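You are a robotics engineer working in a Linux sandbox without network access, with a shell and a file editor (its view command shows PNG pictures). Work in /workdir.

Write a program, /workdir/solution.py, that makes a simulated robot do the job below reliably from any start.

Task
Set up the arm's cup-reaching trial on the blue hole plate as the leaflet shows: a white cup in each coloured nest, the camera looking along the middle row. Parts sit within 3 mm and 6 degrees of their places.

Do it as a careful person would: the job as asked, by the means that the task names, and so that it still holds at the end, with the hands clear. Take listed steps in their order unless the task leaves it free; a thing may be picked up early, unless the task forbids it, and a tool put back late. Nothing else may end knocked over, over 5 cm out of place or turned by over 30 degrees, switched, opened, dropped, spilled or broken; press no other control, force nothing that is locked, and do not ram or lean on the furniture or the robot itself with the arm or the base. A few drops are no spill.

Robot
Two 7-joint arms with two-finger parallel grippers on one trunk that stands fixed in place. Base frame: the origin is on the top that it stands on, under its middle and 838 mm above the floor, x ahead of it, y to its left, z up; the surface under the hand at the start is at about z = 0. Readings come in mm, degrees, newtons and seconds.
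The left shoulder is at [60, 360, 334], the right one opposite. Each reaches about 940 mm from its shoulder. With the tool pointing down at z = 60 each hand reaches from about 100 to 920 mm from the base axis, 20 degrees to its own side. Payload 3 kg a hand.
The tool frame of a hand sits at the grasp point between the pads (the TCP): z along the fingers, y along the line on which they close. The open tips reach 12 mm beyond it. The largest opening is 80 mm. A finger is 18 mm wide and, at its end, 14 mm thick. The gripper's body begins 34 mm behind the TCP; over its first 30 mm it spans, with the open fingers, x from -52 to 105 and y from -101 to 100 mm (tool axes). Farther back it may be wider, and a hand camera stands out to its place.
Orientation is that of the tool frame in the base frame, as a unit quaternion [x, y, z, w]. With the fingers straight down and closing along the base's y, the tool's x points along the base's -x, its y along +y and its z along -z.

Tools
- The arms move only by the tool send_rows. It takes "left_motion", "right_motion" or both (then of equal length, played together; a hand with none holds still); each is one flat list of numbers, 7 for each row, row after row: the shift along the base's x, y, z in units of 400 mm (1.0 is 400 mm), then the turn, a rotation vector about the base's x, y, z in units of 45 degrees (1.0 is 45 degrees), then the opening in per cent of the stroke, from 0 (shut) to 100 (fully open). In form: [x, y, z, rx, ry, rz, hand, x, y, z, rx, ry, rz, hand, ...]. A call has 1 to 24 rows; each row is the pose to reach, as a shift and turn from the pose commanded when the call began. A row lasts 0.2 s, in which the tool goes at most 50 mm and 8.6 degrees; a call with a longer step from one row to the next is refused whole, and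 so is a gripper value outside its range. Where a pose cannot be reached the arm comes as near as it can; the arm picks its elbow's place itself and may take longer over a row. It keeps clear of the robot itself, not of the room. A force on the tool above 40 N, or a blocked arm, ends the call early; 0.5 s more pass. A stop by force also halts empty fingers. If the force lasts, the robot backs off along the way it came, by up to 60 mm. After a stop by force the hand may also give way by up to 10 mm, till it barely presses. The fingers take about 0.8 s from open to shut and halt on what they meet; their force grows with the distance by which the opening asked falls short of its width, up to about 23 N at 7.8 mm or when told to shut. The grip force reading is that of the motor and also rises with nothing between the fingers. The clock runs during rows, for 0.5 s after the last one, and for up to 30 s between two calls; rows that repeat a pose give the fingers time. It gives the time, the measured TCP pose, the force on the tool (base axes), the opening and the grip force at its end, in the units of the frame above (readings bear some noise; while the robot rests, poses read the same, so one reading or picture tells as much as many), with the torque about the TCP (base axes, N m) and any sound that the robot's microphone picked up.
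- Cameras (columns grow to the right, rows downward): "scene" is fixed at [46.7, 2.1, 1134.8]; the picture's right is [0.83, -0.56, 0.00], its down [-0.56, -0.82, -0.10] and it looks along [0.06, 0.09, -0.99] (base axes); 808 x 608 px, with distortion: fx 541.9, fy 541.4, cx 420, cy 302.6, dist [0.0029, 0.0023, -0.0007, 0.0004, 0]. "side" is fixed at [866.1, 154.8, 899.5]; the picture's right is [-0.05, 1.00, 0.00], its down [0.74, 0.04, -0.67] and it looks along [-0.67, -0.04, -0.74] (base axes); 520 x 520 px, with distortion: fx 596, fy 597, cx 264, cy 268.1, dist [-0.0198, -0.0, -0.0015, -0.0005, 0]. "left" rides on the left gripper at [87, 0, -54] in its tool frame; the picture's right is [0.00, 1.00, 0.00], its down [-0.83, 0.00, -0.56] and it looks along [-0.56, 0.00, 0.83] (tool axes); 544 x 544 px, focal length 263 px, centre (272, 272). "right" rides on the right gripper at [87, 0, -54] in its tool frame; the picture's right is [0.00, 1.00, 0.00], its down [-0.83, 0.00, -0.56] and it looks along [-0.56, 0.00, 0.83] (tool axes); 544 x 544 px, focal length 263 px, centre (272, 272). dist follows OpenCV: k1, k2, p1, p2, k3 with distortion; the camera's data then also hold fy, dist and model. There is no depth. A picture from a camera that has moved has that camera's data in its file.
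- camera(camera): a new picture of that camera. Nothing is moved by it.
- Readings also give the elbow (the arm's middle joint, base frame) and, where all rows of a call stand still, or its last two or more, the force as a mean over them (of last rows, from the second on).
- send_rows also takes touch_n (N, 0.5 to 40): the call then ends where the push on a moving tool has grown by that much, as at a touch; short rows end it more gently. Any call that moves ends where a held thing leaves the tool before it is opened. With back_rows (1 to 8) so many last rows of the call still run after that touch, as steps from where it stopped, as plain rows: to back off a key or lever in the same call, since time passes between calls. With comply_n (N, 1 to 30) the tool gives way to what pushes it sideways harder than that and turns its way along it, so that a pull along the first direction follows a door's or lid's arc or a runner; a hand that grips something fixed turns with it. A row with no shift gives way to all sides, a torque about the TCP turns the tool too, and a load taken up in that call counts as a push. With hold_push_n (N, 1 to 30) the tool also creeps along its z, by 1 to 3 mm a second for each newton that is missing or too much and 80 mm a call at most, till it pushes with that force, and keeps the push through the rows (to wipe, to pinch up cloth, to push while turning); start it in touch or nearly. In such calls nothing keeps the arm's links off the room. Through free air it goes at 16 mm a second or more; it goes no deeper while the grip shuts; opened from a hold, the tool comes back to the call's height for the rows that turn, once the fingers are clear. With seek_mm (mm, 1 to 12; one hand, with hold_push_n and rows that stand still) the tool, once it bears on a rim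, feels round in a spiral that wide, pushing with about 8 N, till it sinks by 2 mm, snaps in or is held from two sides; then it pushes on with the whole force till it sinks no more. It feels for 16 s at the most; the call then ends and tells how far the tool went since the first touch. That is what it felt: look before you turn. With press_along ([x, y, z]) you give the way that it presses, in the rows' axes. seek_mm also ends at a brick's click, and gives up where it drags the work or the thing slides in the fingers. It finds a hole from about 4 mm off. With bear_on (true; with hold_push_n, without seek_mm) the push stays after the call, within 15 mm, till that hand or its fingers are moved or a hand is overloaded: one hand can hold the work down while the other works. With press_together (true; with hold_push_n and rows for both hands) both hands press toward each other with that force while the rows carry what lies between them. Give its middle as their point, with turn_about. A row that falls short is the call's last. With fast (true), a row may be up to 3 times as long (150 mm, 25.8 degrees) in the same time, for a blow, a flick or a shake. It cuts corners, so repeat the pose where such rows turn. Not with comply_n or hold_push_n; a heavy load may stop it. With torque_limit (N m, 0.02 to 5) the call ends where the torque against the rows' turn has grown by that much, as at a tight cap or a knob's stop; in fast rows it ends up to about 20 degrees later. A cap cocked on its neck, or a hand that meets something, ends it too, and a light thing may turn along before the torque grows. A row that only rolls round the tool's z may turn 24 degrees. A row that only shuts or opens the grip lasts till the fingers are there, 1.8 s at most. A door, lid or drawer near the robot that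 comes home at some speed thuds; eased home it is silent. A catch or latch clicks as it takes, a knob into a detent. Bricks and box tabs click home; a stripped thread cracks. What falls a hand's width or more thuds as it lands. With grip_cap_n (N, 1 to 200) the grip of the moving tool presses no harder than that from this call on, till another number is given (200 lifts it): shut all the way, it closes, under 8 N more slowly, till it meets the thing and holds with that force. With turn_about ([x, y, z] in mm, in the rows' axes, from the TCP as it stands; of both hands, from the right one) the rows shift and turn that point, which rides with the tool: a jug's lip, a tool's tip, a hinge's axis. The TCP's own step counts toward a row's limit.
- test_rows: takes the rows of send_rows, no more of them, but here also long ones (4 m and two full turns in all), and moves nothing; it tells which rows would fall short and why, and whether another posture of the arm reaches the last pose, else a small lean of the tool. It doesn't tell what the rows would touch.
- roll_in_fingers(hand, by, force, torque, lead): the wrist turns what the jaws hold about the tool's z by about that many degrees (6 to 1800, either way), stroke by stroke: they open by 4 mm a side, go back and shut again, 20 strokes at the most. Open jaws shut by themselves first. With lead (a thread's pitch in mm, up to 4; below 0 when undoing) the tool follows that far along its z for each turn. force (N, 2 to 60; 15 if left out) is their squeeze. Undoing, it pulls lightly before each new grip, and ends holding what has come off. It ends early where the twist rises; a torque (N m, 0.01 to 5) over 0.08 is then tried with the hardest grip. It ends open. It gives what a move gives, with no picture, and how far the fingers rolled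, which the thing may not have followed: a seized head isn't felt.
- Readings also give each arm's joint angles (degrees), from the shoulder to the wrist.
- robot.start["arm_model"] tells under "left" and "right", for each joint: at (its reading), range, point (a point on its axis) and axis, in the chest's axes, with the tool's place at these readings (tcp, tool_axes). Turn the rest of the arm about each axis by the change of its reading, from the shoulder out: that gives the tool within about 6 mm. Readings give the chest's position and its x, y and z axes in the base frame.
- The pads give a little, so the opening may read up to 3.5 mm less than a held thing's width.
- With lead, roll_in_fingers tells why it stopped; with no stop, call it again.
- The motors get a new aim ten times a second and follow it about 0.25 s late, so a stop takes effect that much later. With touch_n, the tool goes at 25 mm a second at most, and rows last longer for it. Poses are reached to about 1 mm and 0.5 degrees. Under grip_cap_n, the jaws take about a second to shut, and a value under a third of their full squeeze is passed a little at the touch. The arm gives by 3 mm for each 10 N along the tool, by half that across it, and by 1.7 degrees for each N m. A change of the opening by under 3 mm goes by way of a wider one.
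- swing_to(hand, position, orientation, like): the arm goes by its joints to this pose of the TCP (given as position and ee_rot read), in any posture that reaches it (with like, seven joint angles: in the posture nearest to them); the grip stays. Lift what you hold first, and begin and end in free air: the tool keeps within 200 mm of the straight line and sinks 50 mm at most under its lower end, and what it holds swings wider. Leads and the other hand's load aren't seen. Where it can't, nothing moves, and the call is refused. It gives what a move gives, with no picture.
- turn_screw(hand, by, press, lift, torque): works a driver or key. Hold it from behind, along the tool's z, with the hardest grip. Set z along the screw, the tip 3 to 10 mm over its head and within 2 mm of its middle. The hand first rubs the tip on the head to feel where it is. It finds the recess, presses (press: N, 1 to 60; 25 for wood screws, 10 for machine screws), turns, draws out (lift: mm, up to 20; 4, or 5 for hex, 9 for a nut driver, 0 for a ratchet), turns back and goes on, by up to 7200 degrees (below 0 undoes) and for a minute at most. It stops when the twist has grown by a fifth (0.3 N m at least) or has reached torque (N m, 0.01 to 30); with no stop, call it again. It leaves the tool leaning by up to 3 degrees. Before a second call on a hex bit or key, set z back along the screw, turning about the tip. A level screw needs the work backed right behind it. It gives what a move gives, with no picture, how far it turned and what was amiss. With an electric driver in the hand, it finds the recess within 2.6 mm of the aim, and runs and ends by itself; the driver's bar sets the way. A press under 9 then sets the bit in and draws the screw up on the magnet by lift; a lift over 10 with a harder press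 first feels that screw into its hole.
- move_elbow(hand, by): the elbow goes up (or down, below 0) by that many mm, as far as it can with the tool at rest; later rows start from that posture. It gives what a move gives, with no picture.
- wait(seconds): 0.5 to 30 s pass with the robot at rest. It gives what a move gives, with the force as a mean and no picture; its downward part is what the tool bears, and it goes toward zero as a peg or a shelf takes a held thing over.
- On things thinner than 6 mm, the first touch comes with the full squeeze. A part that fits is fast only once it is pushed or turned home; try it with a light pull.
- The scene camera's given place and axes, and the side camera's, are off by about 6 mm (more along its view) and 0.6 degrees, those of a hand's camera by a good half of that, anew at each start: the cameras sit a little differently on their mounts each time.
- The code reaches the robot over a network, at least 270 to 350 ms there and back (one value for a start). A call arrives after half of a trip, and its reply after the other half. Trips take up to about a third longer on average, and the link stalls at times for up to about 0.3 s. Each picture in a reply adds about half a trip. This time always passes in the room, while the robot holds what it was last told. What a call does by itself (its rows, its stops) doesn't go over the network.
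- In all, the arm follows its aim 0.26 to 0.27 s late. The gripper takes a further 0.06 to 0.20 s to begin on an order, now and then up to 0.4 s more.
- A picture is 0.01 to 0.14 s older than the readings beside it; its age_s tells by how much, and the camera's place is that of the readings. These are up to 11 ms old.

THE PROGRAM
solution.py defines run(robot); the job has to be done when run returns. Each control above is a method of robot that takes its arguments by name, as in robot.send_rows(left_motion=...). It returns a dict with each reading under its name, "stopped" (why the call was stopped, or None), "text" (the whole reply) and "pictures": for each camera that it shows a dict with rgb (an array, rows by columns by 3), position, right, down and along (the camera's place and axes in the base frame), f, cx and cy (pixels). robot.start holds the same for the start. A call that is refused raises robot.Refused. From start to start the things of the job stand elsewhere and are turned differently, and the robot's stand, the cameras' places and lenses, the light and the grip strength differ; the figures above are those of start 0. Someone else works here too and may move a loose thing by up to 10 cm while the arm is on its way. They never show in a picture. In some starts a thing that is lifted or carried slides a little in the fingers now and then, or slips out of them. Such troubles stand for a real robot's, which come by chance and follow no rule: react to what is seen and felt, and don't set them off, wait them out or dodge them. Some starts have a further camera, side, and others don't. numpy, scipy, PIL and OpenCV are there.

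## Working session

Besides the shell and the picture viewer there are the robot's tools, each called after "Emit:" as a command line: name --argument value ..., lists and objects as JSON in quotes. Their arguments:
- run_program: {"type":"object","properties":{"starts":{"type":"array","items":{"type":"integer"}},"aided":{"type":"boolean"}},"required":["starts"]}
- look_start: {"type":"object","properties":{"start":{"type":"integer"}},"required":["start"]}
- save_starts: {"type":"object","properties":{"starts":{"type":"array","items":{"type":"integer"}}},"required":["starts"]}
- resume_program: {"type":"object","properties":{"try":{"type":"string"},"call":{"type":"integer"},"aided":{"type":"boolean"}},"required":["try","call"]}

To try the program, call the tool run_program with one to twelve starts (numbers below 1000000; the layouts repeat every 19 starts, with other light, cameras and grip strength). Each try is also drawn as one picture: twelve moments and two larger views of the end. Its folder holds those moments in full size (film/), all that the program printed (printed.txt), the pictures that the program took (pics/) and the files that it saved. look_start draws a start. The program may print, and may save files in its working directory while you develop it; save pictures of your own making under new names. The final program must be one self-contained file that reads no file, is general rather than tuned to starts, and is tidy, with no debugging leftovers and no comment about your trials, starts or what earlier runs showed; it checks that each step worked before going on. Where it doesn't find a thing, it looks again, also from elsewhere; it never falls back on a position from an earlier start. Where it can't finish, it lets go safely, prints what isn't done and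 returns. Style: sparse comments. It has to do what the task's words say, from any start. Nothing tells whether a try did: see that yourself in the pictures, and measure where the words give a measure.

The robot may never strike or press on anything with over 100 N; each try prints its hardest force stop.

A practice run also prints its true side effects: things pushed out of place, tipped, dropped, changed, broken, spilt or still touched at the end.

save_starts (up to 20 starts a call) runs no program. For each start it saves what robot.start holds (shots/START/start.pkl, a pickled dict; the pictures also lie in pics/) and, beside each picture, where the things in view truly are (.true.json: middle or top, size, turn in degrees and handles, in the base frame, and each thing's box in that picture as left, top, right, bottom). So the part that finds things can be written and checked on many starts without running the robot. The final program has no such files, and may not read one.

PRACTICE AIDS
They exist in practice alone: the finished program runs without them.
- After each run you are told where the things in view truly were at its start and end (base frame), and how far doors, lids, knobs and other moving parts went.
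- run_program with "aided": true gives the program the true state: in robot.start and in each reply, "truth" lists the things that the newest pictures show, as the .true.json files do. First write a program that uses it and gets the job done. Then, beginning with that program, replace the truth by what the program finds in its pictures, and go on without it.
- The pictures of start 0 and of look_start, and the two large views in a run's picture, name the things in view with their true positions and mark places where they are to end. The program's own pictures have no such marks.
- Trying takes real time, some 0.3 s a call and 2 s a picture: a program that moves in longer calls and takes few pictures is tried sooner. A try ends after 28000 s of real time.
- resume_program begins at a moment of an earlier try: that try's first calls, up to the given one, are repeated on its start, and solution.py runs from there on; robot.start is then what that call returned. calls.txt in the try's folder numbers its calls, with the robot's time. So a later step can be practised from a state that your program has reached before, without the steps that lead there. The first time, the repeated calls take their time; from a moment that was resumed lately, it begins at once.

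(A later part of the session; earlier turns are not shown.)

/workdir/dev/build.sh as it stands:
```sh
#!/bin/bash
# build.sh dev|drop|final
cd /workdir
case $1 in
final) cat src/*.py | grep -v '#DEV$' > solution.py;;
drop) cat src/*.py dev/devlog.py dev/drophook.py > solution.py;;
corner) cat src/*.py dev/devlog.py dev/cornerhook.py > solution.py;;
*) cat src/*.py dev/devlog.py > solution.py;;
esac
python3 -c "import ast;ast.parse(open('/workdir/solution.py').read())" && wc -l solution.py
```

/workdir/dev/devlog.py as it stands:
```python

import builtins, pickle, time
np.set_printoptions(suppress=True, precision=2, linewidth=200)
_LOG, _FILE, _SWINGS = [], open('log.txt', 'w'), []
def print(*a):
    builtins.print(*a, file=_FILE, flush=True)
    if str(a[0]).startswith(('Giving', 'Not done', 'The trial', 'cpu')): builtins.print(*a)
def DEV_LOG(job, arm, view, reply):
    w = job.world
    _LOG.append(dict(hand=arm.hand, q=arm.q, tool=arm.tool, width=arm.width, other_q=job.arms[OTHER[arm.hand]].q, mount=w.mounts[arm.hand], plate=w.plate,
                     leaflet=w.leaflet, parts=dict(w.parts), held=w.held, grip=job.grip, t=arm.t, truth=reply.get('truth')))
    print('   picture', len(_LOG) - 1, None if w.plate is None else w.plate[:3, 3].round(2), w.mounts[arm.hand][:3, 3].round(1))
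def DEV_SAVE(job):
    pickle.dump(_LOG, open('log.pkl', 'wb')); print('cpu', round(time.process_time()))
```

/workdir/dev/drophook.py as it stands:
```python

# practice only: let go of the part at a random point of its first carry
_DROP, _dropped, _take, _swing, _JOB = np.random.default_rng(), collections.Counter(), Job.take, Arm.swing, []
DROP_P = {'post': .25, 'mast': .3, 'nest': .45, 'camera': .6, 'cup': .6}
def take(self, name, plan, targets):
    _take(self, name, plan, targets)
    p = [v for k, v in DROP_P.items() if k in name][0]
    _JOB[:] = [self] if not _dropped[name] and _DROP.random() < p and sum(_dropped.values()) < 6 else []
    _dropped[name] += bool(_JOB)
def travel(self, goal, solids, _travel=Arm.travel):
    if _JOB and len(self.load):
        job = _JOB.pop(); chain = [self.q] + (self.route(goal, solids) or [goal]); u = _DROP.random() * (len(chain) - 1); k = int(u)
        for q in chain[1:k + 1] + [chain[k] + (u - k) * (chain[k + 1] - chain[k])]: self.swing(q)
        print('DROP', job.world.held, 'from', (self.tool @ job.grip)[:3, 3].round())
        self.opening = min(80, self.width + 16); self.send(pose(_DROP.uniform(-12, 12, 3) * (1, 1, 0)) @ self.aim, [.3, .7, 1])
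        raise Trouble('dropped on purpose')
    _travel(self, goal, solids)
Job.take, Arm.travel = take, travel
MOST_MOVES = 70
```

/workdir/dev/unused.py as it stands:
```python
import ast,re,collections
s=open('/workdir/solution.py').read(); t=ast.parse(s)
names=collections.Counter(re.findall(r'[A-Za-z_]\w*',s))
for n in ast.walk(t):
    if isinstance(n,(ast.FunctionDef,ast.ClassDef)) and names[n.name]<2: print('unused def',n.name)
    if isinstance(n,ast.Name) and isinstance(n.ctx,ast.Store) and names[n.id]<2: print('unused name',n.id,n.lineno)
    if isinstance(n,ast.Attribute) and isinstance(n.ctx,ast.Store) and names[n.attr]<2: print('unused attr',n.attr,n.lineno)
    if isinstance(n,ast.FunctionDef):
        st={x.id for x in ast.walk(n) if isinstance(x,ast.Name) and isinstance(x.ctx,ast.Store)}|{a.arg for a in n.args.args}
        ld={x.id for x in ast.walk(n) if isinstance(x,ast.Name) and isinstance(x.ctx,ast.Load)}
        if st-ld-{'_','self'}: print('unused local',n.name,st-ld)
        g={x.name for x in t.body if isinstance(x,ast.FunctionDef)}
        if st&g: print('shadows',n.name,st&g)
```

```bash
cd /workdir; dev/build.sh final; awk 'length>120 {print FILENAME": "FNR": "length}' solution.py; python3 dev/unused.py; grep -n 'DEV\|truth\|start 0\|trial' solution.py | head -20; sed -n 1,420p solution.py
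```

```text
1857 solution.py
solution.py: 1309: 123
solution.py: 1311: 124
unused def run
unused local outline {'eye'}
1:"""Builds the cup-reaching trial on the hole plate, step by step as the leaflet shows. Units: mm, radians."""
914:    """Turns the trial camera about its axis to where its lens is seen, and tells how plainly it is."""
963:    def trial(self):
1365:    """Upright poses well clear of the other parts and of the trial: in a spare hole or, for a cup, on the table."""
1366:    shape, others = SHAPES[name], world.clutter(name) + world.trial()
1373:    """Targets in which a part rests in the open, leaning about so much; the trial camera's lens stays as in T."""
1381:    rooms = distance(world.clutter(name) + world.trial() * for_long, places + 10 * UP, 170)
1504:        """Looks at the trial camera from in front of its lens, and notes where it points."""
1855:        print('The trial is set up.')
"""Builds the cup-reaching trial on the hole plate, step by step as the leaflet shows. Units: mm, radians."""
import collections
import contextlib
import functools
import heapq
import itertools

import cv2
import numpy as np
from scipy import ndimage
from scipy.optimize import least_squares
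from scipy.spatial.transform import Rotation as Rot

rad = np.radians
UP = np.array([0., 0., 1.])


def unit(v):
    return v / (np.linalg.norm(v, axis=-1, keepdims=True) + 1e-12)


def turn(axis, angle):
    angle = np.asarray(angle, float)
    R = np.zeros(angle.shape + (3, 3))
    i, j = (axis + 1) % 3, (axis + 2) % 3
    R[..., axis, axis] = 1
    R[..., i, i] = R[..., j, j] = np.cos(angle)
    R[..., j, i] = np.sin(angle)
    R[..., i, j] = -np.sin(angle)
    return R


def pose(p=(0, 0, 0), R=np.eye(3)):
    p = np.asarray(p, float)
    T = np.zeros(np.broadcast_shapes(p.shape[:-1], R.shape[:-2]) + (4, 4))
    T[..., :3, :3], T[..., :3, 3], T[..., 3, 3] = R, p, 1
    return T


def spin(axis, angle):
    return pose(R=turn(axis, angle))


def carry(T, points):
    return points @ np.swapaxes(T[..., :3, :3], -1, -2) + T[..., None, :3, 3]


def spot(T, point):
    return T[..., :3, :3] @ np.asarray(point, float) + T[..., :3, 3]


def raised(T, height):
    return pose(np.multiply.outer(height, UP)) @ T


def backed(T, length):
    return T @ pose(np.multiply.outer(length, -UP))


def gap(A, B):
    return B[:3, 3] - A[:3, 3], Rot.from_matrix(B[:3, :3] @ A[:3, :3].T).as_rotvec()


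def apart(A, B):
    return np.linalg.norm(B[:3, 3] - A[:3, 3])


def tilt(T):
    return np.arccos(np.clip(T[..., 2, 2], -1, 1))


def pointing_down(yaw, pitch=0.):
    return turn(2, yaw) @ turn(1, np.pi - np.asarray(pitch))


def box(low, high, T=np.eye(4)):
    return T @ pose(np.add(low, high) / 2), np.subtract(high, low) / 2


def rod(radius, z0, z1, T=np.eye(4)):
    return T @ pose((0, 0, (z0 + z1) / 2)), np.array([radius, (z1 - z0) / 2])


def ball(radius, centre):
    return pose(centre), np.array([radius])


def distance(solids, points, within=100.):
    """Signed distance from each point to the nearest box, rod or ball, exact up to `within`."""
    flat = np.ascontiguousarray(points.reshape(-1, 3).T, np.float32)
    best = np.full(flat.shape[1], within, np.float32)
    low, high = flat.min(1), flat.max(1)
    for T, half in solids:
        if np.linalg.norm(np.clip(T[:3, 3], low, high) - T[:3, 3]) > np.linalg.norm(half) + within:
            continue
        local = np.abs(T[:3, :3].T.astype(np.float32) @ (flat - T[:3, 3:].astype(np.float32)))
        if len(half) < 3:
            round_axes = 4 - len(half)
            local = np.vstack([np.sqrt((local[:round_axes] ** 2).sum(0)), local[round_axes:]])
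        local -= half[:, None].astype(np.float32)
        np.minimum(best, np.sqrt((np.maximum(local, 0) ** 2).sum(0)) + np.minimum(local.max(0), 0), out=best)
    return best.reshape(points.shape[:-1])


# ---------------------------------------------------------------- the robot's build

SIDE = {'left': 1, 'right': -1}
OTHER = {'left': 'right', 'right': 'left'}
PARKED = rad([-22, -33, 0, 118, 0, 95, -22])
LOW = rad([-164, -99, -164, 38, -164, -14, -209])
HIGH = rad([164, 99, 164, 174, 164, 179, 119])
LINKS = np.array([(0, 0, 0), (0, 0, 316), (82.5, 0, 0), (-82.5, 0, 384), (0, 0, 0), (-88, 0, 0), (0, 0, 207)])
LINK_BALLS = {
    1: [(0, -68, 0, 62), (0, 0, 0, 62), (0, 68, 0, 62), (0, 35, 70, 62), (0, 0, 130, 60)],
    2: [(0, 0, -130, 60), (25, 20, -70, 60), (82.5, 55, 0, 58), (82.5, 0, 0, 58), (82.5, -55, 0, 58)],
    3: [(-45, -30, 45, 60), (-82.5, 0, 105, 60)],
    4: [(0, 0, -225, 58), (0, 35, -185, 48), (0, 72, -135, 36), (0, 82, -90, 36), (0, 78, -45, 44), (0, 72, 0, 56)],
    5: [(0, 10, 0, 52), (-45, 5, 0, 48), (-88, 0, -55, 48), (-88, 0, -10, 48), (-88, 0, 30, 46)],
}
ARM_RADII = np.concatenate([np.array(balls, float)[:, 3] for balls in LINK_BALLS.values()])
UPPER_ARM, FREE_ARM, FOREARM, WRIST = slice(0, 7), slice(5, None), slice(12, None), slice(16, None)
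PALM = np.array(
    [(x, y, -46, 12) for x in (-9, 9) for y in np.linspace(-88, 88, 13)]
    + [(x, y, -38, 4) for x in (-15, 15) for y in (-96, 96)] + [(0, y, -78, 27) for y in np.linspace(-76, 76, 7)]
    + [(-41, y, z, 13) for y in (-6, 6) for z in (-56, -76)]
    + [(95, 0, -68, 23), (70, 0, -80, 10), (50, 0, -88, 10), (0, 0, -112, 40), (0, 0, -142, 46)]
    + [(0, y, -128, 30) for y in (-66, 66)])
FINGER = np.array([(x, y, z, 3) for x in (-6, 0, 6) for y in (3, 11.5) for z in (-4, 2.5, 9)]
                  + [(x, y, z, r) for x in (-4, 4) for y, z, r in ((15, -13, 6), (19, -21, 7), (21, -29, 7))])
FINGER_OUTLINES = [np.array([(x, y, z) for x in (-10, 10) for y, z in corners], float) for corners in (
    [(-1, 13), (15, 13), (19, -9), (-1, -9)], [(3, -8), (19, -8), (30, -28), (30, -40), (6, -40)])]
PALM_OUTLINE = np.array([(20, y, z) for y in (-110, 110) for z in (-30, -60)], float)
HAND_CAMERA = pose((87, 0, -54), np.array([[0, -.827, -.562], [1, 0, 0], [0, -.562, .827]]))
TRUNK = [rod(56, 0, 48), box((-105, -29, 45), (82, 29, 96)), rod(26, 0, 900, pose((-10, 0, 90), turn(1, -.19)))]


def hand_balls(width):
    finger = FINGER + (0, width / 2, 0, 0)
    return np.vstack([finger, finger * (1, -1, 1, 1), PALM])


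def shoulder(hand):
    return np.array([60., 360 * SIDE[hand], 334])


def pedestal(hand):
    foot = pose(shoulder(hand) * (1, 1, 0))
    return [rod(62, 0, 300, foot), rod(76, 0, 60, foot), box((-155, -82, 0), (0, 82, 80), foot)]


def frames(hand, q):
    """The frame after each joint, and the tool's."""
    p, R, out = np.zeros(q.shape[:-1] + (3,)) + shoulder(hand), np.eye(3), []
    for k in range(7):
        R = R @ (turn(1, q[..., k]) if k % 2 else turn(2, -SIDE[hand] * q[..., k]))
        out.append(pose(p, R))
        p = p + R @ LINKS[k]
    return out + [pose(p, R)]


def arm_centres(hand, links):
    mirror = (1, -SIDE[hand], 1)
    return np.concatenate([carry(links[k], np.array(balls)[:, :3] * mirror) for k, balls in LINK_BALLS.items()], -2)


def limit_room(q):
    return np.minimum(q - LOW, HIGH - q).min(-1)


def postures(hand, T):
    """Joint angles that give this tool pose, sampled along the last joint."""
    s = -SIDE[hand]
    q7 = np.linspace(LOW[6], HIGH[6], 132)
    F = T[:3, :3] @ turn(2, -s * q7)
    d = T[:3, 3] - 207 * F[..., 2] + 88 * F[..., 0] - shoulder(hand)
    e = np.einsum('nij,ni->nj', F, d)
    u, v = np.hypot(82.5, 316), np.hypot(82.5, 384)
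    with np.errstate(invalid='ignore'):
        q4 = np.arccos(((d * d).sum(-1) - u * u - v * v) / (2 * u * v)) + np.arcsin(82.5 / u) + np.arcsin(82.5 / v)
        a = 82.5 * np.cos(q4) - 316 * np.sin(q4) - 82.5
        b = 82.5 * np.sin(q4) + 316 * np.cos(q4) + 384
        roll = np.arcsin(-e[:, 1] / a)
    out = []
    for q5 in (roll, np.pi - roll):
        q6 = np.arctan2(a * np.cos(q5), b) - np.arctan2(e[:, 0], e[:, 2])
        M = F @ turn(1, -q6) @ turn(2, -q5) @ turn(1, -q4)
        for flip in (1, -1):
            q1 = np.arctan2(flip * M[:, 1, 2], flip * M[:, 0, 2])
            q2 = flip * np.arccos(np.clip(M[:, 2, 2], -1, 1))
            q3 = np.arctan2(flip * M[:, 2, 1], -flip * M[:, 2, 0])
            out.append(np.stack([s * q1, q2, s * q3, q4, s * q5, q6, q7], -1))
    middle = (LOW + HIGH) / 2
    q = (np.vstack(out) - middle + np.pi) % (2 * np.pi) - np.pi + middle
    return q[limit_room(q) > rad(2)]


def follow(hand, q, path):
    """The postures that the controller goes through along a path of tool poses, from each posture in q."""
    out = []
    for T in path:
        for _ in range(2):
            links = frames(hand, q)
            tool = links[7]
            axes = np.stack([links[k][:, :3, 1] if k % 2 else -SIDE[hand] * links[k][:, :3, 2] for k in range(7)], 1)
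            levers = tool[:, None, :3, 3] - np.stack([link[:, :3, 3] for link in links[:7]], 1)
            J = np.concatenate([np.cross(axes, levers), 300 * axes], 2)
            twist = np.cross(tool[:, :3, :3], T[:3, :3], axisa=1, axisb=0).sum(1) / 2
            error = np.concatenate([T[:3, 3] - tool[:, :3, 3], 300 * twist], 1)
            q = q + (J @ np.linalg.solve(np.swapaxes(J, 1, 2) @ J + 4 * np.eye(6), error[..., None]))[..., 0]
        out.append(np.where(np.linalg.norm(error, axis=1, keepdims=True) < 4, q, LOW - 1))
    return np.stack(out, 1)




# ---------------------------------------------------------------- moving an arm

TRANSIT_MARGIN, ARMS_APART = 18., 21.
NO_LOAD = np.zeros((0, 4))
PEDESTALS = pedestal('left') + pedestal('right')


class Trouble(Exception):
    """A move did not go as planned; the caller looks again and tries anew."""


class Refusal(Trouble):
    """A move was turned down or had no clear way; nothing was touched."""


def nearest(centres, radii, others, other_radii):
    spans = np.linalg.norm(centres[..., :, None, :] - others[..., None, :, :], axis=-1)
    return (spans - radii[:, None] - other_radii).min((-1, -2))


def ball_room(solids, tools, balls, within=100.):
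    return (distance(solids, carry(tools, balls[:, :3]), within) - balls[:, 3]).min(-1)


def arm_room(hand, q, solids):
    """Above zero where the arm keeps its margins to the room, to the robot's body and to its joints' ends."""
    links = frames(hand, q)
    centres, palm = arm_centres(hand, links), carry(links[7], PALM[:, :3])
    return np.min([
        (distance(solids, centres[..., FREE_ARM, :]) - ARM_RADII[FREE_ARM]).min(-1) - 10,
        (distance(pedestal(hand), centres[..., FOREARM, :]) - ARM_RADII[FOREARM]).min(-1) - 35,
        ball_room(PEDESTALS, links[7], PALM) - 45,
        ball_room(TRUNK, links[7], PALM) - 10,
        nearest(palm, PALM[:, 3], centres[..., UPPER_ARM, :], ARM_RADII[UPPER_ARM]) - 50,
        nearest(centres[..., WRIST, :], ARM_RADII[WRIST], centres[..., UPPER_ARM, :], ARM_RADII[UPPER_ARM]) - 22,
        10 * (np.degrees(limit_room(q)) - 2)], 0)


def arm_solids(hand, q, margin=0.):
    links = frames(hand, q)
    solids = ([ball(r, c) for r, c in zip(ARM_RADII, arm_centres(hand, links))] + pedestal(hand)
              + [box((-52, -101, -160), (30, 101, -34), links[7]), box((30, -20, -100), (115, 20, -45), links[7]),
                 box((-10, -65, -34), (10, 65, 12), links[7])])
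    return [(T, half + margin) for T, half in solids]


def awkwardness(q):
    cramped = np.clip(1 - np.minimum(q - LOW, HIGH - q) / rad([25, 15, 25, 8, 25, 15, 25]), 0, None)
    return 6 * (cramped ** 2).sum(-1) + .4 * (q[..., [2, 4]] ** 2).sum(-1)


def swing_time(a, b):
    return np.abs(a - b).max(-1) / rad(45) + .2 * np.abs(a - b).sum(-1)


def joint_line(a, b):
    return np.linspace(a, b, 6 + int(np.abs(a - b).sum() / rad(4)))


class Arm:
    def __init__(self, robot, hand):
        self.robot, self.hand = robot, hand
        self.read(robot.start)
        self.aim, self.opening = self.tool, self.width
        self.load, self.refused = NO_LOAD, []
        self.rng = np.random.default_rng(0)

    def read(self, reply):
        hand = self.hand
        self.tool = pose(reply[hand + '_position'], Rot.from_quat(reply[hand + '_ee_rot']).as_matrix())
        self.q, self.width = rad(reply[hand + '_joint angles']), reply[hand + '_width']
        return reply.get('stopped')

    def call(self, control, aim, **arguments):
        try:
            stopped = self.read(control(**arguments))
        except self.robot.Refused as refusal:
            raise Refusal(f'the {self.hand} arm refused a move: {refusal}')
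        arrived = not stopped and apart(self.tool, aim) < 7
        self.aim = aim if arrived else self.tool
        return arrived

    def send(self, T, shares, **options):
        shift, twist = gap(self.aim, T)
        rows = np.c_[np.outer(shares, shift / 400), np.outer(shares, twist / rad(45)),
                     np.full(len(shares), np.clip(self.opening / .8, 0, 100))]
        return self.call(self.robot.send_rows, T, **{self.hand + '_motion': rows.ravel().tolist()}, **options)

    def slide(self, T, step=22., **options):
        """Moves the tool straight to T and tells whether it got there."""
        shift, twist = gap(self.aim, T)
        count = int(np.clip(np.ceil(max(np.linalg.norm(shift) / step, np.linalg.norm(twist) / rad(5))), 1, 24))
        share = np.arange(1, count + 1) / count
        return self.send(T, share if 'touch_n' in options else share ** 2 * (3 - 2 * share), **options)

    def settle(self, T, within):
        """Takes out what is left of the aiming error, in small steps."""
        for _ in range(3):
            shift = gap(self.tool, T)[0]
            if np.linalg.norm(shift) < within or not self.send(pose(shift) @ self.aim, [1], touch_n=4):
                break

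    def stay(self, rows, **options):
        return self.send(self.aim, np.ones(rows), **options)

    def set_fingers(self, opening, **options):
        self.opening = opening
        self.stay(1, **options)

    def swing(self, goal):
        """Goes along the joint line, in pieces that keep near the straight way."""
        start = self.q
        line = joint_line(start, goal)
        tools = frames(self.hand, line)[7]
        way = tools[:, :3, 3]
        astray = np.linalg.norm(way - np.linspace(way[0], way[-1], len(way)), axis=1).max()
        if astray > 150 or way[:, 2].min() < min(way[0, 2], way[-1, 2]) - 30:
            self.swing((start + goal) / 2)
            return self.swing(goal)
        T = tools[-1]
        if not self.call(self.robot.swing_to, T, hand=self.hand, position=T[:3, 3].tolist(),
                         orientation=Rot.from_matrix(T[:3, :3]).as_quat().tolist(), like=np.degrees(goal).tolist()):
            raise Trouble(f'the {self.hand} arm was stopped on its way')
        if np.abs(self.q - goal).max() > rad(25):
            raise Trouble(f'the {self.hand} arm took another posture')

    def via_postures(self, goal):
        ends = [self.q, goal]
        lifts = [raised(frames(self.hand, q)[7], np.arange(25., 301, 25)) for q in ends]
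        vias = [follow(self.hand, q[None], lift)[0, [0, 1, 3, 6, 11]] for q, lift in zip(ends, lifts)]
        mixes = self.rng.uniform(-.1, 1.1, (70, 1)) + self.rng.normal(0, .2, (70, 7))
        high = [np.vstack([q, via])[limit_room(np.vstack([q, via])) > 0][-1] for q, via in zip(ends, vias)]
        spread = high[0] + mixes * (high[1] - high[0]) + self.rng.normal(0, .2, (70, 7))
        return np.vstack(vias + [(vias[0] + vias[1]) / 2, spread])

    def route(self, goal, solids):
        """The quickest chain of clear joint lines to the goal posture; empty if there is none."""
        balls = np.vstack([hand_balls(max(self.width, self.opening)), self.load])
        vias = self.via_postures(goal)
        nodes = np.vstack([self.q, goal, vias[arm_room(self.hand, vias, solids) > 0]])
        tools = frames(self.hand, nodes)[7]
        rooms, bends = ball_room(solids, tools, balls), np.minimum(arm_room(self.hand, nodes, solids), 0)

        def clear(i, j):
            if any(np.abs(nodes[[i, j]] - ends).max() < .25 for ends in self.refused):
                return False
            line = joint_line(nodes[i], nodes[j])
            way = frames(self.hand, line)[7]
            need = [rooms[k] - 1 + .1 * np.linalg.norm(way[:, :3, 3] - tools[k, :3, 3], axis=1) for k in (0, 1)]
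            return ((ball_room(solids, way, balls) > np.minimum(np.minimum(*need), TRANSIT_MARGIN)).all()
                    and arm_room(self.hand, line, solids).min() > min(bends[i], bends[j]) - 3)

        reached, queue = {}, [(0., 0., 0, 0)]
        while queue and 1 not in reached:
            _, cost, i, parent = heapq.heappop(queue)
            if i in reached or (i and not clear(parent, i)):
                continue
            reached[i] = reached.get(parent, []) + [nodes[i]]
            for j in range(1, len(nodes)):
                if j not in reached and (j == 1 or rooms[j] > min(rooms[:2].min(), TRANSIT_MARGIN)):
                    total = cost + 1.5 + swing_time(nodes[i], nodes[j]) + apart(tools[i], tools[j]) / 200
                    heapq.heappush(queue, (total + swing_time(nodes[j], goal), total, j, i))
        return reached.get(1, [])[1:]

    def travel(self, goal, solids):
        for _ in range(5):
            for q in self.route(goal, solids):
                try:
                    self.swing(q)
                except Refusal:
                    self.refused.append((self.q, q))
                    break
                if np.array_equal(q, goal):
                    return
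        raise Refusal(f'no clear way for the {self.hand} arm')

    def best_posture(self, T, solids):
        Q = postures(self.hand, T)
        Q = Q[arm_room(self.hand, Q, solids) > 0] if len(Q) else Q
        return Q[np.argmin(awkwardness(Q) + swing_time(Q, self.q))] if len(Q) else None


# ---------------------------------------------------------------- the things

DECK, PEG = 18., 14.
PAINTED, ANY, BARE = 1, 0, -1
HOLES = {f'{column}{row}': np.array([55. * (row - 2), 55. * (2 - k), DECK])
         for k, column in enumerate('ABCDE') for row in (1, 2, 3)}
ALL_HOLES = np.array(list(HOLES.values()) + [(x, y, DECK) for x in (-105, -35, 35, 105) for y in (-225, 225)])


def around(r, z, angle):
    return np.stack(np.broadcast_arrays(r * np.cos(angle), r * np.sin(angle), z), -1)


class Shape:
    """A turned body.

    profile: (radius, height, coat of the next stretch), from the foot's middle round to the top's.
    rods: (radius, from, to) that enclose it. grips: (width, from, to). rests: (lean in degrees, height of its middle).
    """

    def __init__(self, paint, profile, rods, grips=(), rests=(), anchor=None):
        self.paint, self.rods, self.grips, self.rests = paint, rods, grips, rests
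        self.peg = PEG if profile[:4] == PEG_PROFILE else 0.
```

```bash
cd /workdir; sed -n 420,800p solution.py
```

```text
        self.peg = PEG if profile[:4] == PEG_PROFILE else 0.
        self.corners = corners = np.array([point[:2] for point in profile], float)
        coats = np.array([point[2] for point in profile[:-1]])
        self.length, self.radius = corners[:, 1].max(), corners[:, 0].max()
        self.middle = np.array([0, 0, self.length / 2])
        steps = np.diff(corners, axis=0)
        normals = unit(steps[:, ::-1] * (1, -1))
        inside = cv2.fillPoly(np.zeros((700, 160), np.uint8), [np.int32(corners * 5 + (0, 10))], 1)
        self.inside = cv2.erode(inside, np.ones((5, 5), np.uint8)) > 0
        self.stretches = [(*(corners[k] + steps[k] * (j + .5) / n), *normals[k], k) for k in range(len(steps))
                          for n in [max(1, round(np.linalg.norm(steps[k]) / 3))] for j in range(n)]
        r, z, nr, nz, k = self.stretches = np.array(self.stretches).T
        angle = np.arange(5 * len(r)) * 2.4
        r, z, nr, nz, k = np.repeat(self.stretches, 5, 1)
        self.skin, self.skin_normals, self.coats = around(r, z, angle), around(nr, nz, angle), coats[k.astype(int)]
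        rings = [(*corners[k], 2 * np.pi * j / n, *normals[k - 1], *normals[k],
                  normals[k - 1] @ normals[k] < .6 or coats[k - 1] * coats[k] < 0)
                 for k in range(1, len(steps)) for n in [int(1.5 * corners[k, 0])] for j in range(n)]
        r, z, angle, nr0, nz0, nr1, nz1, crease = np.array(rings).T
        self.rings, self.ring_ways = around(r, z, angle), around(1, 0, angle + np.pi / 2)
        self.ring_faces, self.creases = np.stack([around(nr0, nz0, angle), around(nr1, nz1, angle)]), crease > 0
        self.balls = np.pad(np.vstack([self.rings[::4], self.skin[::4]]), ((0, 0), (0, 1)))
        self.anchor = anchor or self.middle[2]

    def solids(self, T):
        return [rod(*size, T) for size in self.rods]

    def in_sight(self, points, eye):
        ray = points[:, None] + unit(eye - points)[:, None] * np.arange(1, 70, 1.2)[:, None]
        row, column = np.int32(ray[..., 2] * 5 + 10.5), np.int32(np.hypot(ray[..., 0], ray[..., 1]) * 5 + .5)
        return ~self.inside[row.clip(0, 699), column.clip(0, 159)].any(1)

    def outline(self, eye):
        """What an eye in the shape's frame sees: edge points, their directions, painted points and bare points."""
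        facing = (self.ring_faces * (eye - self.rings)).sum(-1) > 0
        ring = self.creases | (facing[0] != facing[1])
        r, z, nr, nz, _ = self.stretches[:, self.stretches[2] > .05]
        cosine = (r - nz * (eye[2] - z) / nr) / (np.hypot(*eye[:2]) + 1e-6)
        r, z, nr, nz, cosine = np.array([r, z, nr, nz, cosine])[:, np.abs(cosine) < 1]
        angles = np.arctan2(eye[1], eye[0]) + np.outer((1, -1), np.arccos(cosine))
        points = np.vstack([self.rings[ring], *around(r, z, angles)])
        ways = np.vstack([self.ring_ways[ring], *around(-nz, nr, angles)])
        seen = self.in_sight(points, eye)
        face = ((self.skin_normals * unit(eye - self.skin)).sum(-1) > .25) & (self.coats != ANY)
        face[face] = self.in_sight(self.skin[face], eye)
        return points[seen], ways[seen], *(self.skin[face & (self.coats == coat)] for coat in (PAINTED, BARE))


class Leaflet:
    """The leaflet's stand, known by its edges, its printed grid and its blue drawings; the origin is under its face."""
    face = spin(1, rad(-60))
    paint, middle, radius = 'blue', spot(face, (150, 0, 0)), 150
    across = np.array([(u, y, 0) for u in (6, 101, 189, 276) for y in range(-195, 200, 15)], float)
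    upward = np.array([(u, y, 0) for y in (-210, -67, 67, 210) for u in range(15, 300, 15)], float)
    balls = carry(face, np.vstack([across, upward]))
    ways = carry(face, np.repeat([(0., 1, 0), (1, 0, 0)], (len(across), len(upward)), 0))
    drawings = carry(face, np.array([(u + du, y + dy, 0.) for u, y in ((44, -128), (233, 132), (40, -8))
                                     for du in (-8, 8) for dy in (-22, 22)]))

    def outline(self, eye):
        return self.balls, self.ways, self.drawings, self.drawings[:0]

    def solids(self, T):
        return [box((0, -212, -60), (308, 212, 2), T @ self.face), box((60, -212, 0), (200, 212, 100), T),
                box((120, -212, 0), (200, 212, 230), T)]


PEG_PROFILE = [(0, 0, ANY), (4, 0, ANY), (5.9, 2, ANY), (5.9, PEG, ANY)]


def coated(coat, *corners):
    return [(r, z, coat) for r, z in corners]


def post(length, paint):
    banded = paint != 'black'
    body = (coated(BARE, (13, PEG)) + coated(PAINTED, (13, 16.8)) + coated(BARE, (13, 26), (13, length)) if banded
            else coated(PAINTED, (13, PEG), (13, length)))
    return Shape(paint, PEG_PROFILE + body + coated(ANY, (6.2, length), (6.2, length - 16), (0, length - 16)),
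                 rods=[(6, 0, PEG), (13, PEG, length)], grips=[(26, PEG, length)],
                 rests=[(0, length / 2), (90, 13), (180, length / 2)], anchor=21 if banded else None)


def nest(paint):
    return Shape(paint, PEG_PROFILE + coated(PAINTED, (26, PEG), (25.8, 29), (22.5, 29), (22.3, 20), (0, 20)),
                 rods=[(6, 0, PEG), (26, PEG, 29)], grips=[(52, PEG, 29), (12, 0, PEG)],
                 rests=[(0, 14.5), (34, 14.5), (90, 26), (180, 14.5)], anchor=21)


CUP = Shape('white', coated(PAINTED, (0, 0), (18.8, 0), (26.8, 50)) + coated(ANY, (23.7, 50), (17, 3.5), (0, 3.5)),
            rods=[(22, 0, 18), (24.5, 18, 34), (26.5, 34, 50)], grips=[(52, 28, 50), (44, 2, 26)],
            rests=[(0, 25), (81, 22.5), (180, 25)])
CAMERA = Shape('white', PEG_PROFILE + coated(PAINTED, (21, PEG), (22.8, 15.5), (22.8, 27.5), (21.5, 29.2), (16, 32),
                                             (15, 35), (20.2, 43), (20.2, 64.8), (18.5, 67.5), (12, 74.5), (6, 76.7),
                                             (0, 77.2)),
               rods=[(6, 0, PEG), (22.8, PEG, 30), (20.2, 30, 70), (13, 70, 77)],
               grips=[(45.6, 15, 30), (40.4, 44, 64)], rests=[(0, 38.5), (59, 29), (78, 24), (93, 21)], anchor=55)
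LENS = Shape('black', coated(ANY, (0, 15)) + coated(PAINTED, (10.9, 15), (10.9, 28.1), (0, 28.1)), [(11.5, 15, 29.5)])
BLOB = Shape('white', coated(PAINTED, *[(22 * np.sin(a), 22 - 22 * np.cos(a)) for a in np.linspace(0, np.pi, 9)]), [])
LENS_MOUNT = pose((0, 0, 55), turn(0, np.pi / 2))
LEAFLET = Leaflet()
SHAPES = {'tall post': post(94, 'green'), 'medium post': post(69, 'yellow'), 'short post': post(44, 'red'),
          'mast': post(129, 'black'), 'green nest': nest('green'), 'yellow nest': nest('yellow'),
          'red nest': nest('red'), 'cup 1': CUP, 'cup 2': CUP, 'cup 3': CUP, 'camera': CAMERA}
TOWERS = [('short post', 'red nest', 'D1'), ('medium post', 'yellow nest', 'C3'), ('tall post', 'green nest', 'E3')]
NEST_FLOOR = 20


def on_top(name, hole):
    return HOLES[hole] + (SHAPES[name].length - 2 * PEG) * UP


# The leaflet's steps in order: the kind of part, and the place of its foot on the plate.
STEPS = ([(name, HOLES[hole] - PEG * UP) for name, _, hole in TOWERS[::-1]] + [('mast', HOLES['A2'] - PEG * UP)]
         + [(name, on_top(below, hole)) for below, name, hole in TOWERS] + [('camera', on_top('mast', 'A2'))]
         + [('cup', on_top(below, hole) + NEST_FLOOR * UP) for below, _, hole in TOWERS])


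def fittings(plate):
    """The plate and the two rails with their tabs, and the table's rim."""
    rails = [box((-reach, y - 16, 0), (reach, y + 16, top), plate)
             for y in (-225, 225) for reach, top in ((125, DECK), (147, 5))]
    rim = [box((-460, y, 0), (900, y + 100, 9), plate) for y in (-580, 420)]
    rim.append(box((-460, -580, 0), (-360, 520, 9), plate))
    return [box((-80, -135, 0), (80, 135, DECK), plate), box((-12, -158, 0), (12, 158, 5), plate)] + rails + rim


def fixtures(plate):
    """The table, which comes first, its fittings, and the robot's trunk."""
    return [box((-900, -900, -200), (900, 900, 0), plate)] + fittings(plate) + TRUNK


def walls(plate, ahead=385):
    """The cell's frame and its camera's foot, the bench to the left, the side bounds, and a bound behind the trunk."""
    return [box((ahead, -900, 0), (900, 900, 1500), plate), box((345, 220, 0), (900, 430, 60), plate),
            box((-900, 560, 0), (900, 1200, 190), plate), box((-900, 730, 0), (900, 1200, 1500), plate),
            box((-900, -1200, 0), (900, -745, 1500), plate), box((-900, -1, 0), (-110, 1, 1500))]


# ---------------------------------------------------------------- pictures

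def ramp(value, low, high):
    return np.clip((value - low) / (high - low), 0, 1).astype(np.float32)


def blur(image, sigma):
    return cv2.GaussianBlur(image, (0, 0), sigma)


def paint_maps(rgb):
    """How much each pixel looks like each paint, after balancing the picture on its grey areas."""
    rgb = blur(rgb.astype(np.float32), .7) + 6
    upper = rgb[:340:4, ::4].reshape(-1, 3)
    grey = np.median(upper[upper.max(1) < 1.4 * upper.min(1)], 0)
    shades = np.log(rgb / grey)
    light, tint = shades.max(2), np.ptp(shades, axis=2)
    r, g, b = (2 * shades - blur(shades, 3.)).transpose(2, 0, 1)  # sharpened, as the posts' bands are thin
    plain = ramp(tint, .4, .22)
    return {'red': ramp(r - g, .3, .55) * ramp(g - b, .45, .25),
            'yellow': ramp(g - b, .25, .55) * ramp(r - g, -.05, .05),
            'green': ramp(g - r, .12, .35) * ramp(g - b, -.05, .08),
            'blue': ramp(b - r, .25, .45) * ramp(b - g, .03, .12),
            'black': ramp(light, -.45, -.8) * ramp(tint, .6, .4),
            'white': plain * ramp(light, -.95, -.55)}


def edge_fields(rgb):
    """Edge strength and doubled direction, evened out so that faint edges count too; sharp and blurred."""
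    light = blur((rgb.astype(np.float32) / 255) ** 2.2, .7)
    scale = 32 * (blur(light, 3.) + .004) ** .7
    gx, gy = (cv2.Scharr(light, cv2.CV_32F, *order) / scale for order in ((1, 0), (0, 1)))
    field = np.dstack([(gx * gx - gy * gy).mean(2), 2 * (gx * gy).mean(2)])
    strength = np.linalg.norm(field, axis=2) ** .5
    floor = .025 + 2 * np.median(strength[:340])
    level = blur(cv2.dilate(strength, np.ones((3, 3))), 1.)
    sharp = field / ((strength + 1e-6) * np.hypot(level, floor))[..., None]
    return [sharp, 1.6 * blur(sharp, 1.5), 2.6 * blur(sharp, 3.)]


def project(points, place, optics):
    (focal, cx, cy), place = optics, place.astype(points.dtype)
    x, y, z = place[:3, :3].T @ (points.reshape(-1, 3).T - place[:3, 3:])
    scale = focal / np.maximum(z, 1)
    return np.stack([cx + x * scale, cy + y * scale], -1).reshape(points.shape[:-1] + (2,))


class View:
    def __init__(self, picture, hand, width, mount, robot_solids):
        self.hand, self.robot_solids = hand, robot_solids
        self.given = pose(picture['position'], np.array([picture[k] for k in ('right', 'down', 'along')]).T)
        self.place = self.given @ mount
        self.optics = float(picture['f']), float(picture['cx']) - .5, float(picture['cy']) - .5
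        rgb = np.asarray(picture['rgb'], np.uint8)
        mask = self.beside_hand(width, mount, rgb.shape[:2])
        self.blueness, self.open = rgb[..., 2].copy(), np.uint8(255 * mask)
        self.paints = {paint: np.uint8(255 * image * mask) for paint, image in paint_maps(rgb).items()}
        self.edges = [np.int16(np.dstack([field, mask]) * mask[..., None] * 4096) for field in edge_fields(rgb)]

    def beside_hand(self, width, mount, shape):
        mask = np.ones(shape, np.float32)
        pieces = [(piece + (0, width / 2, 0)) * (1, side, 1) for piece in FINGER_OUTLINES for side in (1, -1)]
        for corners in pieces + [PALM_OUTLINE]:
            hull = cv2.convexHull(project(corners, HAND_CAMERA @ mount, self.optics).round().astype(np.int32))
            cv2.fillConvexPoly(mask, hull, 0)
        mask[[0, 1, -1]] = mask[:, [0, 1, -2, -1]] = 0
        return mask

    def weight(self, point):
        return min(1, (330 / np.linalg.norm(self.place[:3, 3] - point)) ** 2)

    def project(self, points):
        return project(points, self.place, self.optics)

    def sample(self, image, points):
        return self.pixels(image, self.project(points))

    def shows(self, T, points):
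        return self.sample(self.open, carry(T, points))

    @staticmethod
    def pixels(image, uv):
        count = uv.size // 2
        flat = np.zeros((count // 512 + 1, 512, 2), np.float32)
        flat.reshape(-1, 2)[:count] = np.clip(uv.reshape(-1, 2), -9, 9999)
        values = cv2.remap(image, flat, None, cv2.INTER_LINEAR).reshape((-1,) + image.shape[2:])
        full = np.float32(255 if image.dtype == np.uint8 else 4096)
        return values[:count].reshape(uv.shape[:-1] + image.shape[2:]) / full


def seen_share(views, paint, points):
    """The share of the views that show this paint at each point."""
    return (sum(view.sample(view.paints[paint], points) for view in views)
            / (sum(view.sample(view.open, points) for view in views) + .3))


def level_grid(xs, ys, z):
    return np.stack(np.meshgrid(xs, ys, [z], indexing='ij'), -1)[:, :, 0].astype(float)


# ---------------------------------------------------------------- the plate, and the cameras' mounts

def rough_plate(views):
    grid = level_grid(np.arange(0, 700, 3), np.arange(-500, 500, 3), DECK)
    count, labels, stats, _ = cv2.connectedComponentsWithStats(np.uint8(seen_share(views, 'blue', grid) > .5))
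    if count < 2 or stats[1:, 4].max() * 9 < 20000:
        return None
    centre, size, angle = cv2.minAreaRect(np.float32(grid[labels == 1 + stats[1:, 4].argmax()][:, :2]))
    options = [pose((*centre, 0), turn(2, rad(angle + 90 * (size[0] > size[1]) + half))) for half in (0, 180)]
    stripe = level_grid(np.arange(-90, -60, 2), np.arange(-130, 130, 10), DECK)
    return max(options, key=lambda T: seen_share(views, 'yellow', carry(T, stripe)).sum()) @ pose((-4, 0, 0))


def spot_holes(view, plate):
    """The plate's open holes, each as its place on the plate and its pixel."""
    found, steps = [], np.arange(-18, 18.1, .5)
    patch = level_grid(steps, steps, 0)
    for hole in HOLES.values():
        points = carry(plate, patch + hole)
        sight = view.place[:3, 3] - spot(plate, hole)
        if view.sample(view.open, points).min() < 1 or sight[2] < .55 * np.linalg.norm(sight):
            continue
        blueness, blue = view.sample(view.blueness, points), view.sample(view.paints['blue'], points) > .5
        if blue.mean() < .6:
            continue
        count, labels = cv2.connectedComponents(np.uint8(blueness < .7 * np.median(blueness[blue])))
        for label in range(1, count):
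            blob = patch[labels == label]
            centre = blob.mean(0)
            reach = np.linalg.norm(patch - centre, axis=2)
            if (60 < len(blob) / 4 < 165 and reach[labels == label].max() < 1.22 * np.sqrt(len(blob) / 4 / np.pi)
                    and blue[(reach > 9) & (reach < 11)].mean() > .8):
                found.append([*hole, *view.project(spot(plate, hole + centre))])
    return np.array(found)


def fit_mounts(sightings, plate):
    """Fits the plate's pose and both cameras' mounts to all the holes seen so far."""
    def unpack(x):
        mounts = [pose(m[:3], Rot.from_rotvec(m[3:] / 600).as_matrix()) for m in x[3:].reshape(2, 6)]
        return pose((*(plate[:2, 3] + x[:2]), 0), turn(2, x[2] / 200) @ plate[:3, :3]), dict(zip(SIDE, mounts))

    def misses(x):
        T, mounts = unpack(x)
        out = [(project(carry(T, holes[:, :3]), given @ mounts[hand], optics) - holes[:, 3:]).ravel()
               for hand, given, optics, holes in sightings]
        return np.concatenate(out + [.01 * x[:3], .08 * x[3:]])

    return unpack(least_squares(misses, np.zeros(15), loss='soft_l1', f_scale=.3).x)


# ---------------------------------------------------------------- fitting shapes to pictures

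FREE, FLAT = np.eye(6), np.eye(6)[[0, 1, 5]]


def in_plain_view(view, points, solids):
    eye, centre = view.place[:3, 3], points.mean(0)
    reach, spread = np.linalg.norm(eye - centre), np.linalg.norm(points - centre, axis=1).max()
    steps = np.r_[3:40:4, 40:reach - 40:10]
    line = centre + np.outer(steps, unit(eye - centre))
    near = [solid for solid in solids + view.robot_solids if distance([solid], line, spread + 9).min() < spread + 8]
    return distance(near, points[:, None] + unit(eye - points)[:, None] * steps[:, None], 1.).min(1) > -.5


def glimpses(shape, T, views, solids):
    """For each view, the shape's edge and surface points that nothing hides."""
    out = []
    for view in views:
        eye, middle = view.place[:3, 3], spot(T, shape.middle)
        if np.linalg.norm(eye - middle) > 600 + shape.radius or view.shows(T, shape.balls[:, :3]).mean() < .15:
            continue
        points, ways, painted, bare = shape.outline(spot(np.linalg.inv(T), eye))
        if len(points) > 5:
            seen = np.split(in_plain_view(view, carry(T, np.vstack([points, painted, bare])), solids),
                            np.cumsum([len(points), len(painted)]))
            if seen[0].sum() > 5:
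                out.append((view, view.weight(middle), points[seen[0]], ways[seen[0]], painted[seen[1]], bare[seen[2]]))
    return out


def edge_support(view, level, points, ways):
    uv = view.project(points)
    du, dv = np.moveaxis(view.project(points + ways) - uv, -1, 0)
    field = view.pixels(view.edges[level], uv)
    support = (field[..., 0] * (dv * dv - du * du) - 2 * field[..., 1] * du * dv) / (du * du + dv * dv + 1e-9)
    return support.sum(-1), field[..., 2].sum(-1)


def paint_support(view, paint, points):
    if not points.size:
        return np.zeros((2, len(points)))
    return view.sample(view.paints[paint], points).sum(-1), view.sample(view.open, points).sum(-1)


def verdict(tally):
    """How well a pose agrees with the pictures: 0.4 and more where the thing is, 0.2 and less elsewhere."""
    edges, edge_count, painted, painted_count, stained, bare_count = tally
    colour = np.minimum(1.3 * (painted + .6) / (painted_count + 1), 1) - stained / (bare_count + 1)
    return edges / (edge_count + 12) * (.2 + .8 * np.clip(colour, 0, 1))


def match(shape, seen, poses, level=0):
    tally = np.zeros((6, len(poses)))
    for view, weight, points, ways, painted, bare in seen:
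        turned = ways @ np.swapaxes(poses[:, :3, :3], 1, 2)
        tally += weight * np.array([*edge_support(view, level, carry(poses, points), turned),
                                    *paint_support(view, shape.paint, carry(poses, painted)),
                                    *paint_support(view, shape.paint, carry(poses, bare))])
    return verdict(tally)


def nudged(T, pivot, twists):
    """T shifted (mm) and turned about the pivot (degrees)."""
    return pose(pivot + twists[..., :3], Rot.from_rotvec(twists[..., 3:], degrees=True).as_matrix()) @ pose(-pivot) @ T


def refine(shape, T, views, solids, freedoms, levels=(2, 1, 0), trust=0.):
    """Climbs to the best match near T. Each row of `freedoms` is a twist the size of the doubt along it.

    Straying from T by that much costs `trust`, which pins down what the pictures leave open.
    """
    rng, spread, score, strayed = np.random.default_rng(0), np.eye(len(freedoms)), 0., 0.
    for level in levels:
        seen = glimpses(shape, T, views, solids)
        pivot, mean = spot(T, shape.middle), np.zeros(len(freedoms))
        for _ in range(3 if level else 5):
            tries = rng.multivariate_normal(mean, spread, 25 * len(freedoms))
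            tries[0] = mean
            scores = match(shape, seen, nudged(T, pivot, tries @ freedoms), level)
            scores -= trust * ((strayed + tries) ** 2).sum(1)
            best = tries[np.argsort(-scores)[:4 * len(freedoms)]]
            spread = .8 * (best - mean).T @ (best - mean) / len(best) + .1 * spread
            mean, score = best.mean(0), scores.max()
        T, strayed = nudged(T, pivot, mean @ freedoms), strayed + mean
        spread += .02 * np.eye(len(freedoms))
    return T, score


def shift_and_lean(T, shift, lean):
    return np.vstack([shift * FREE[:3], lean * np.c_[np.zeros((2, 3)), T[:3, :2].T]])
```

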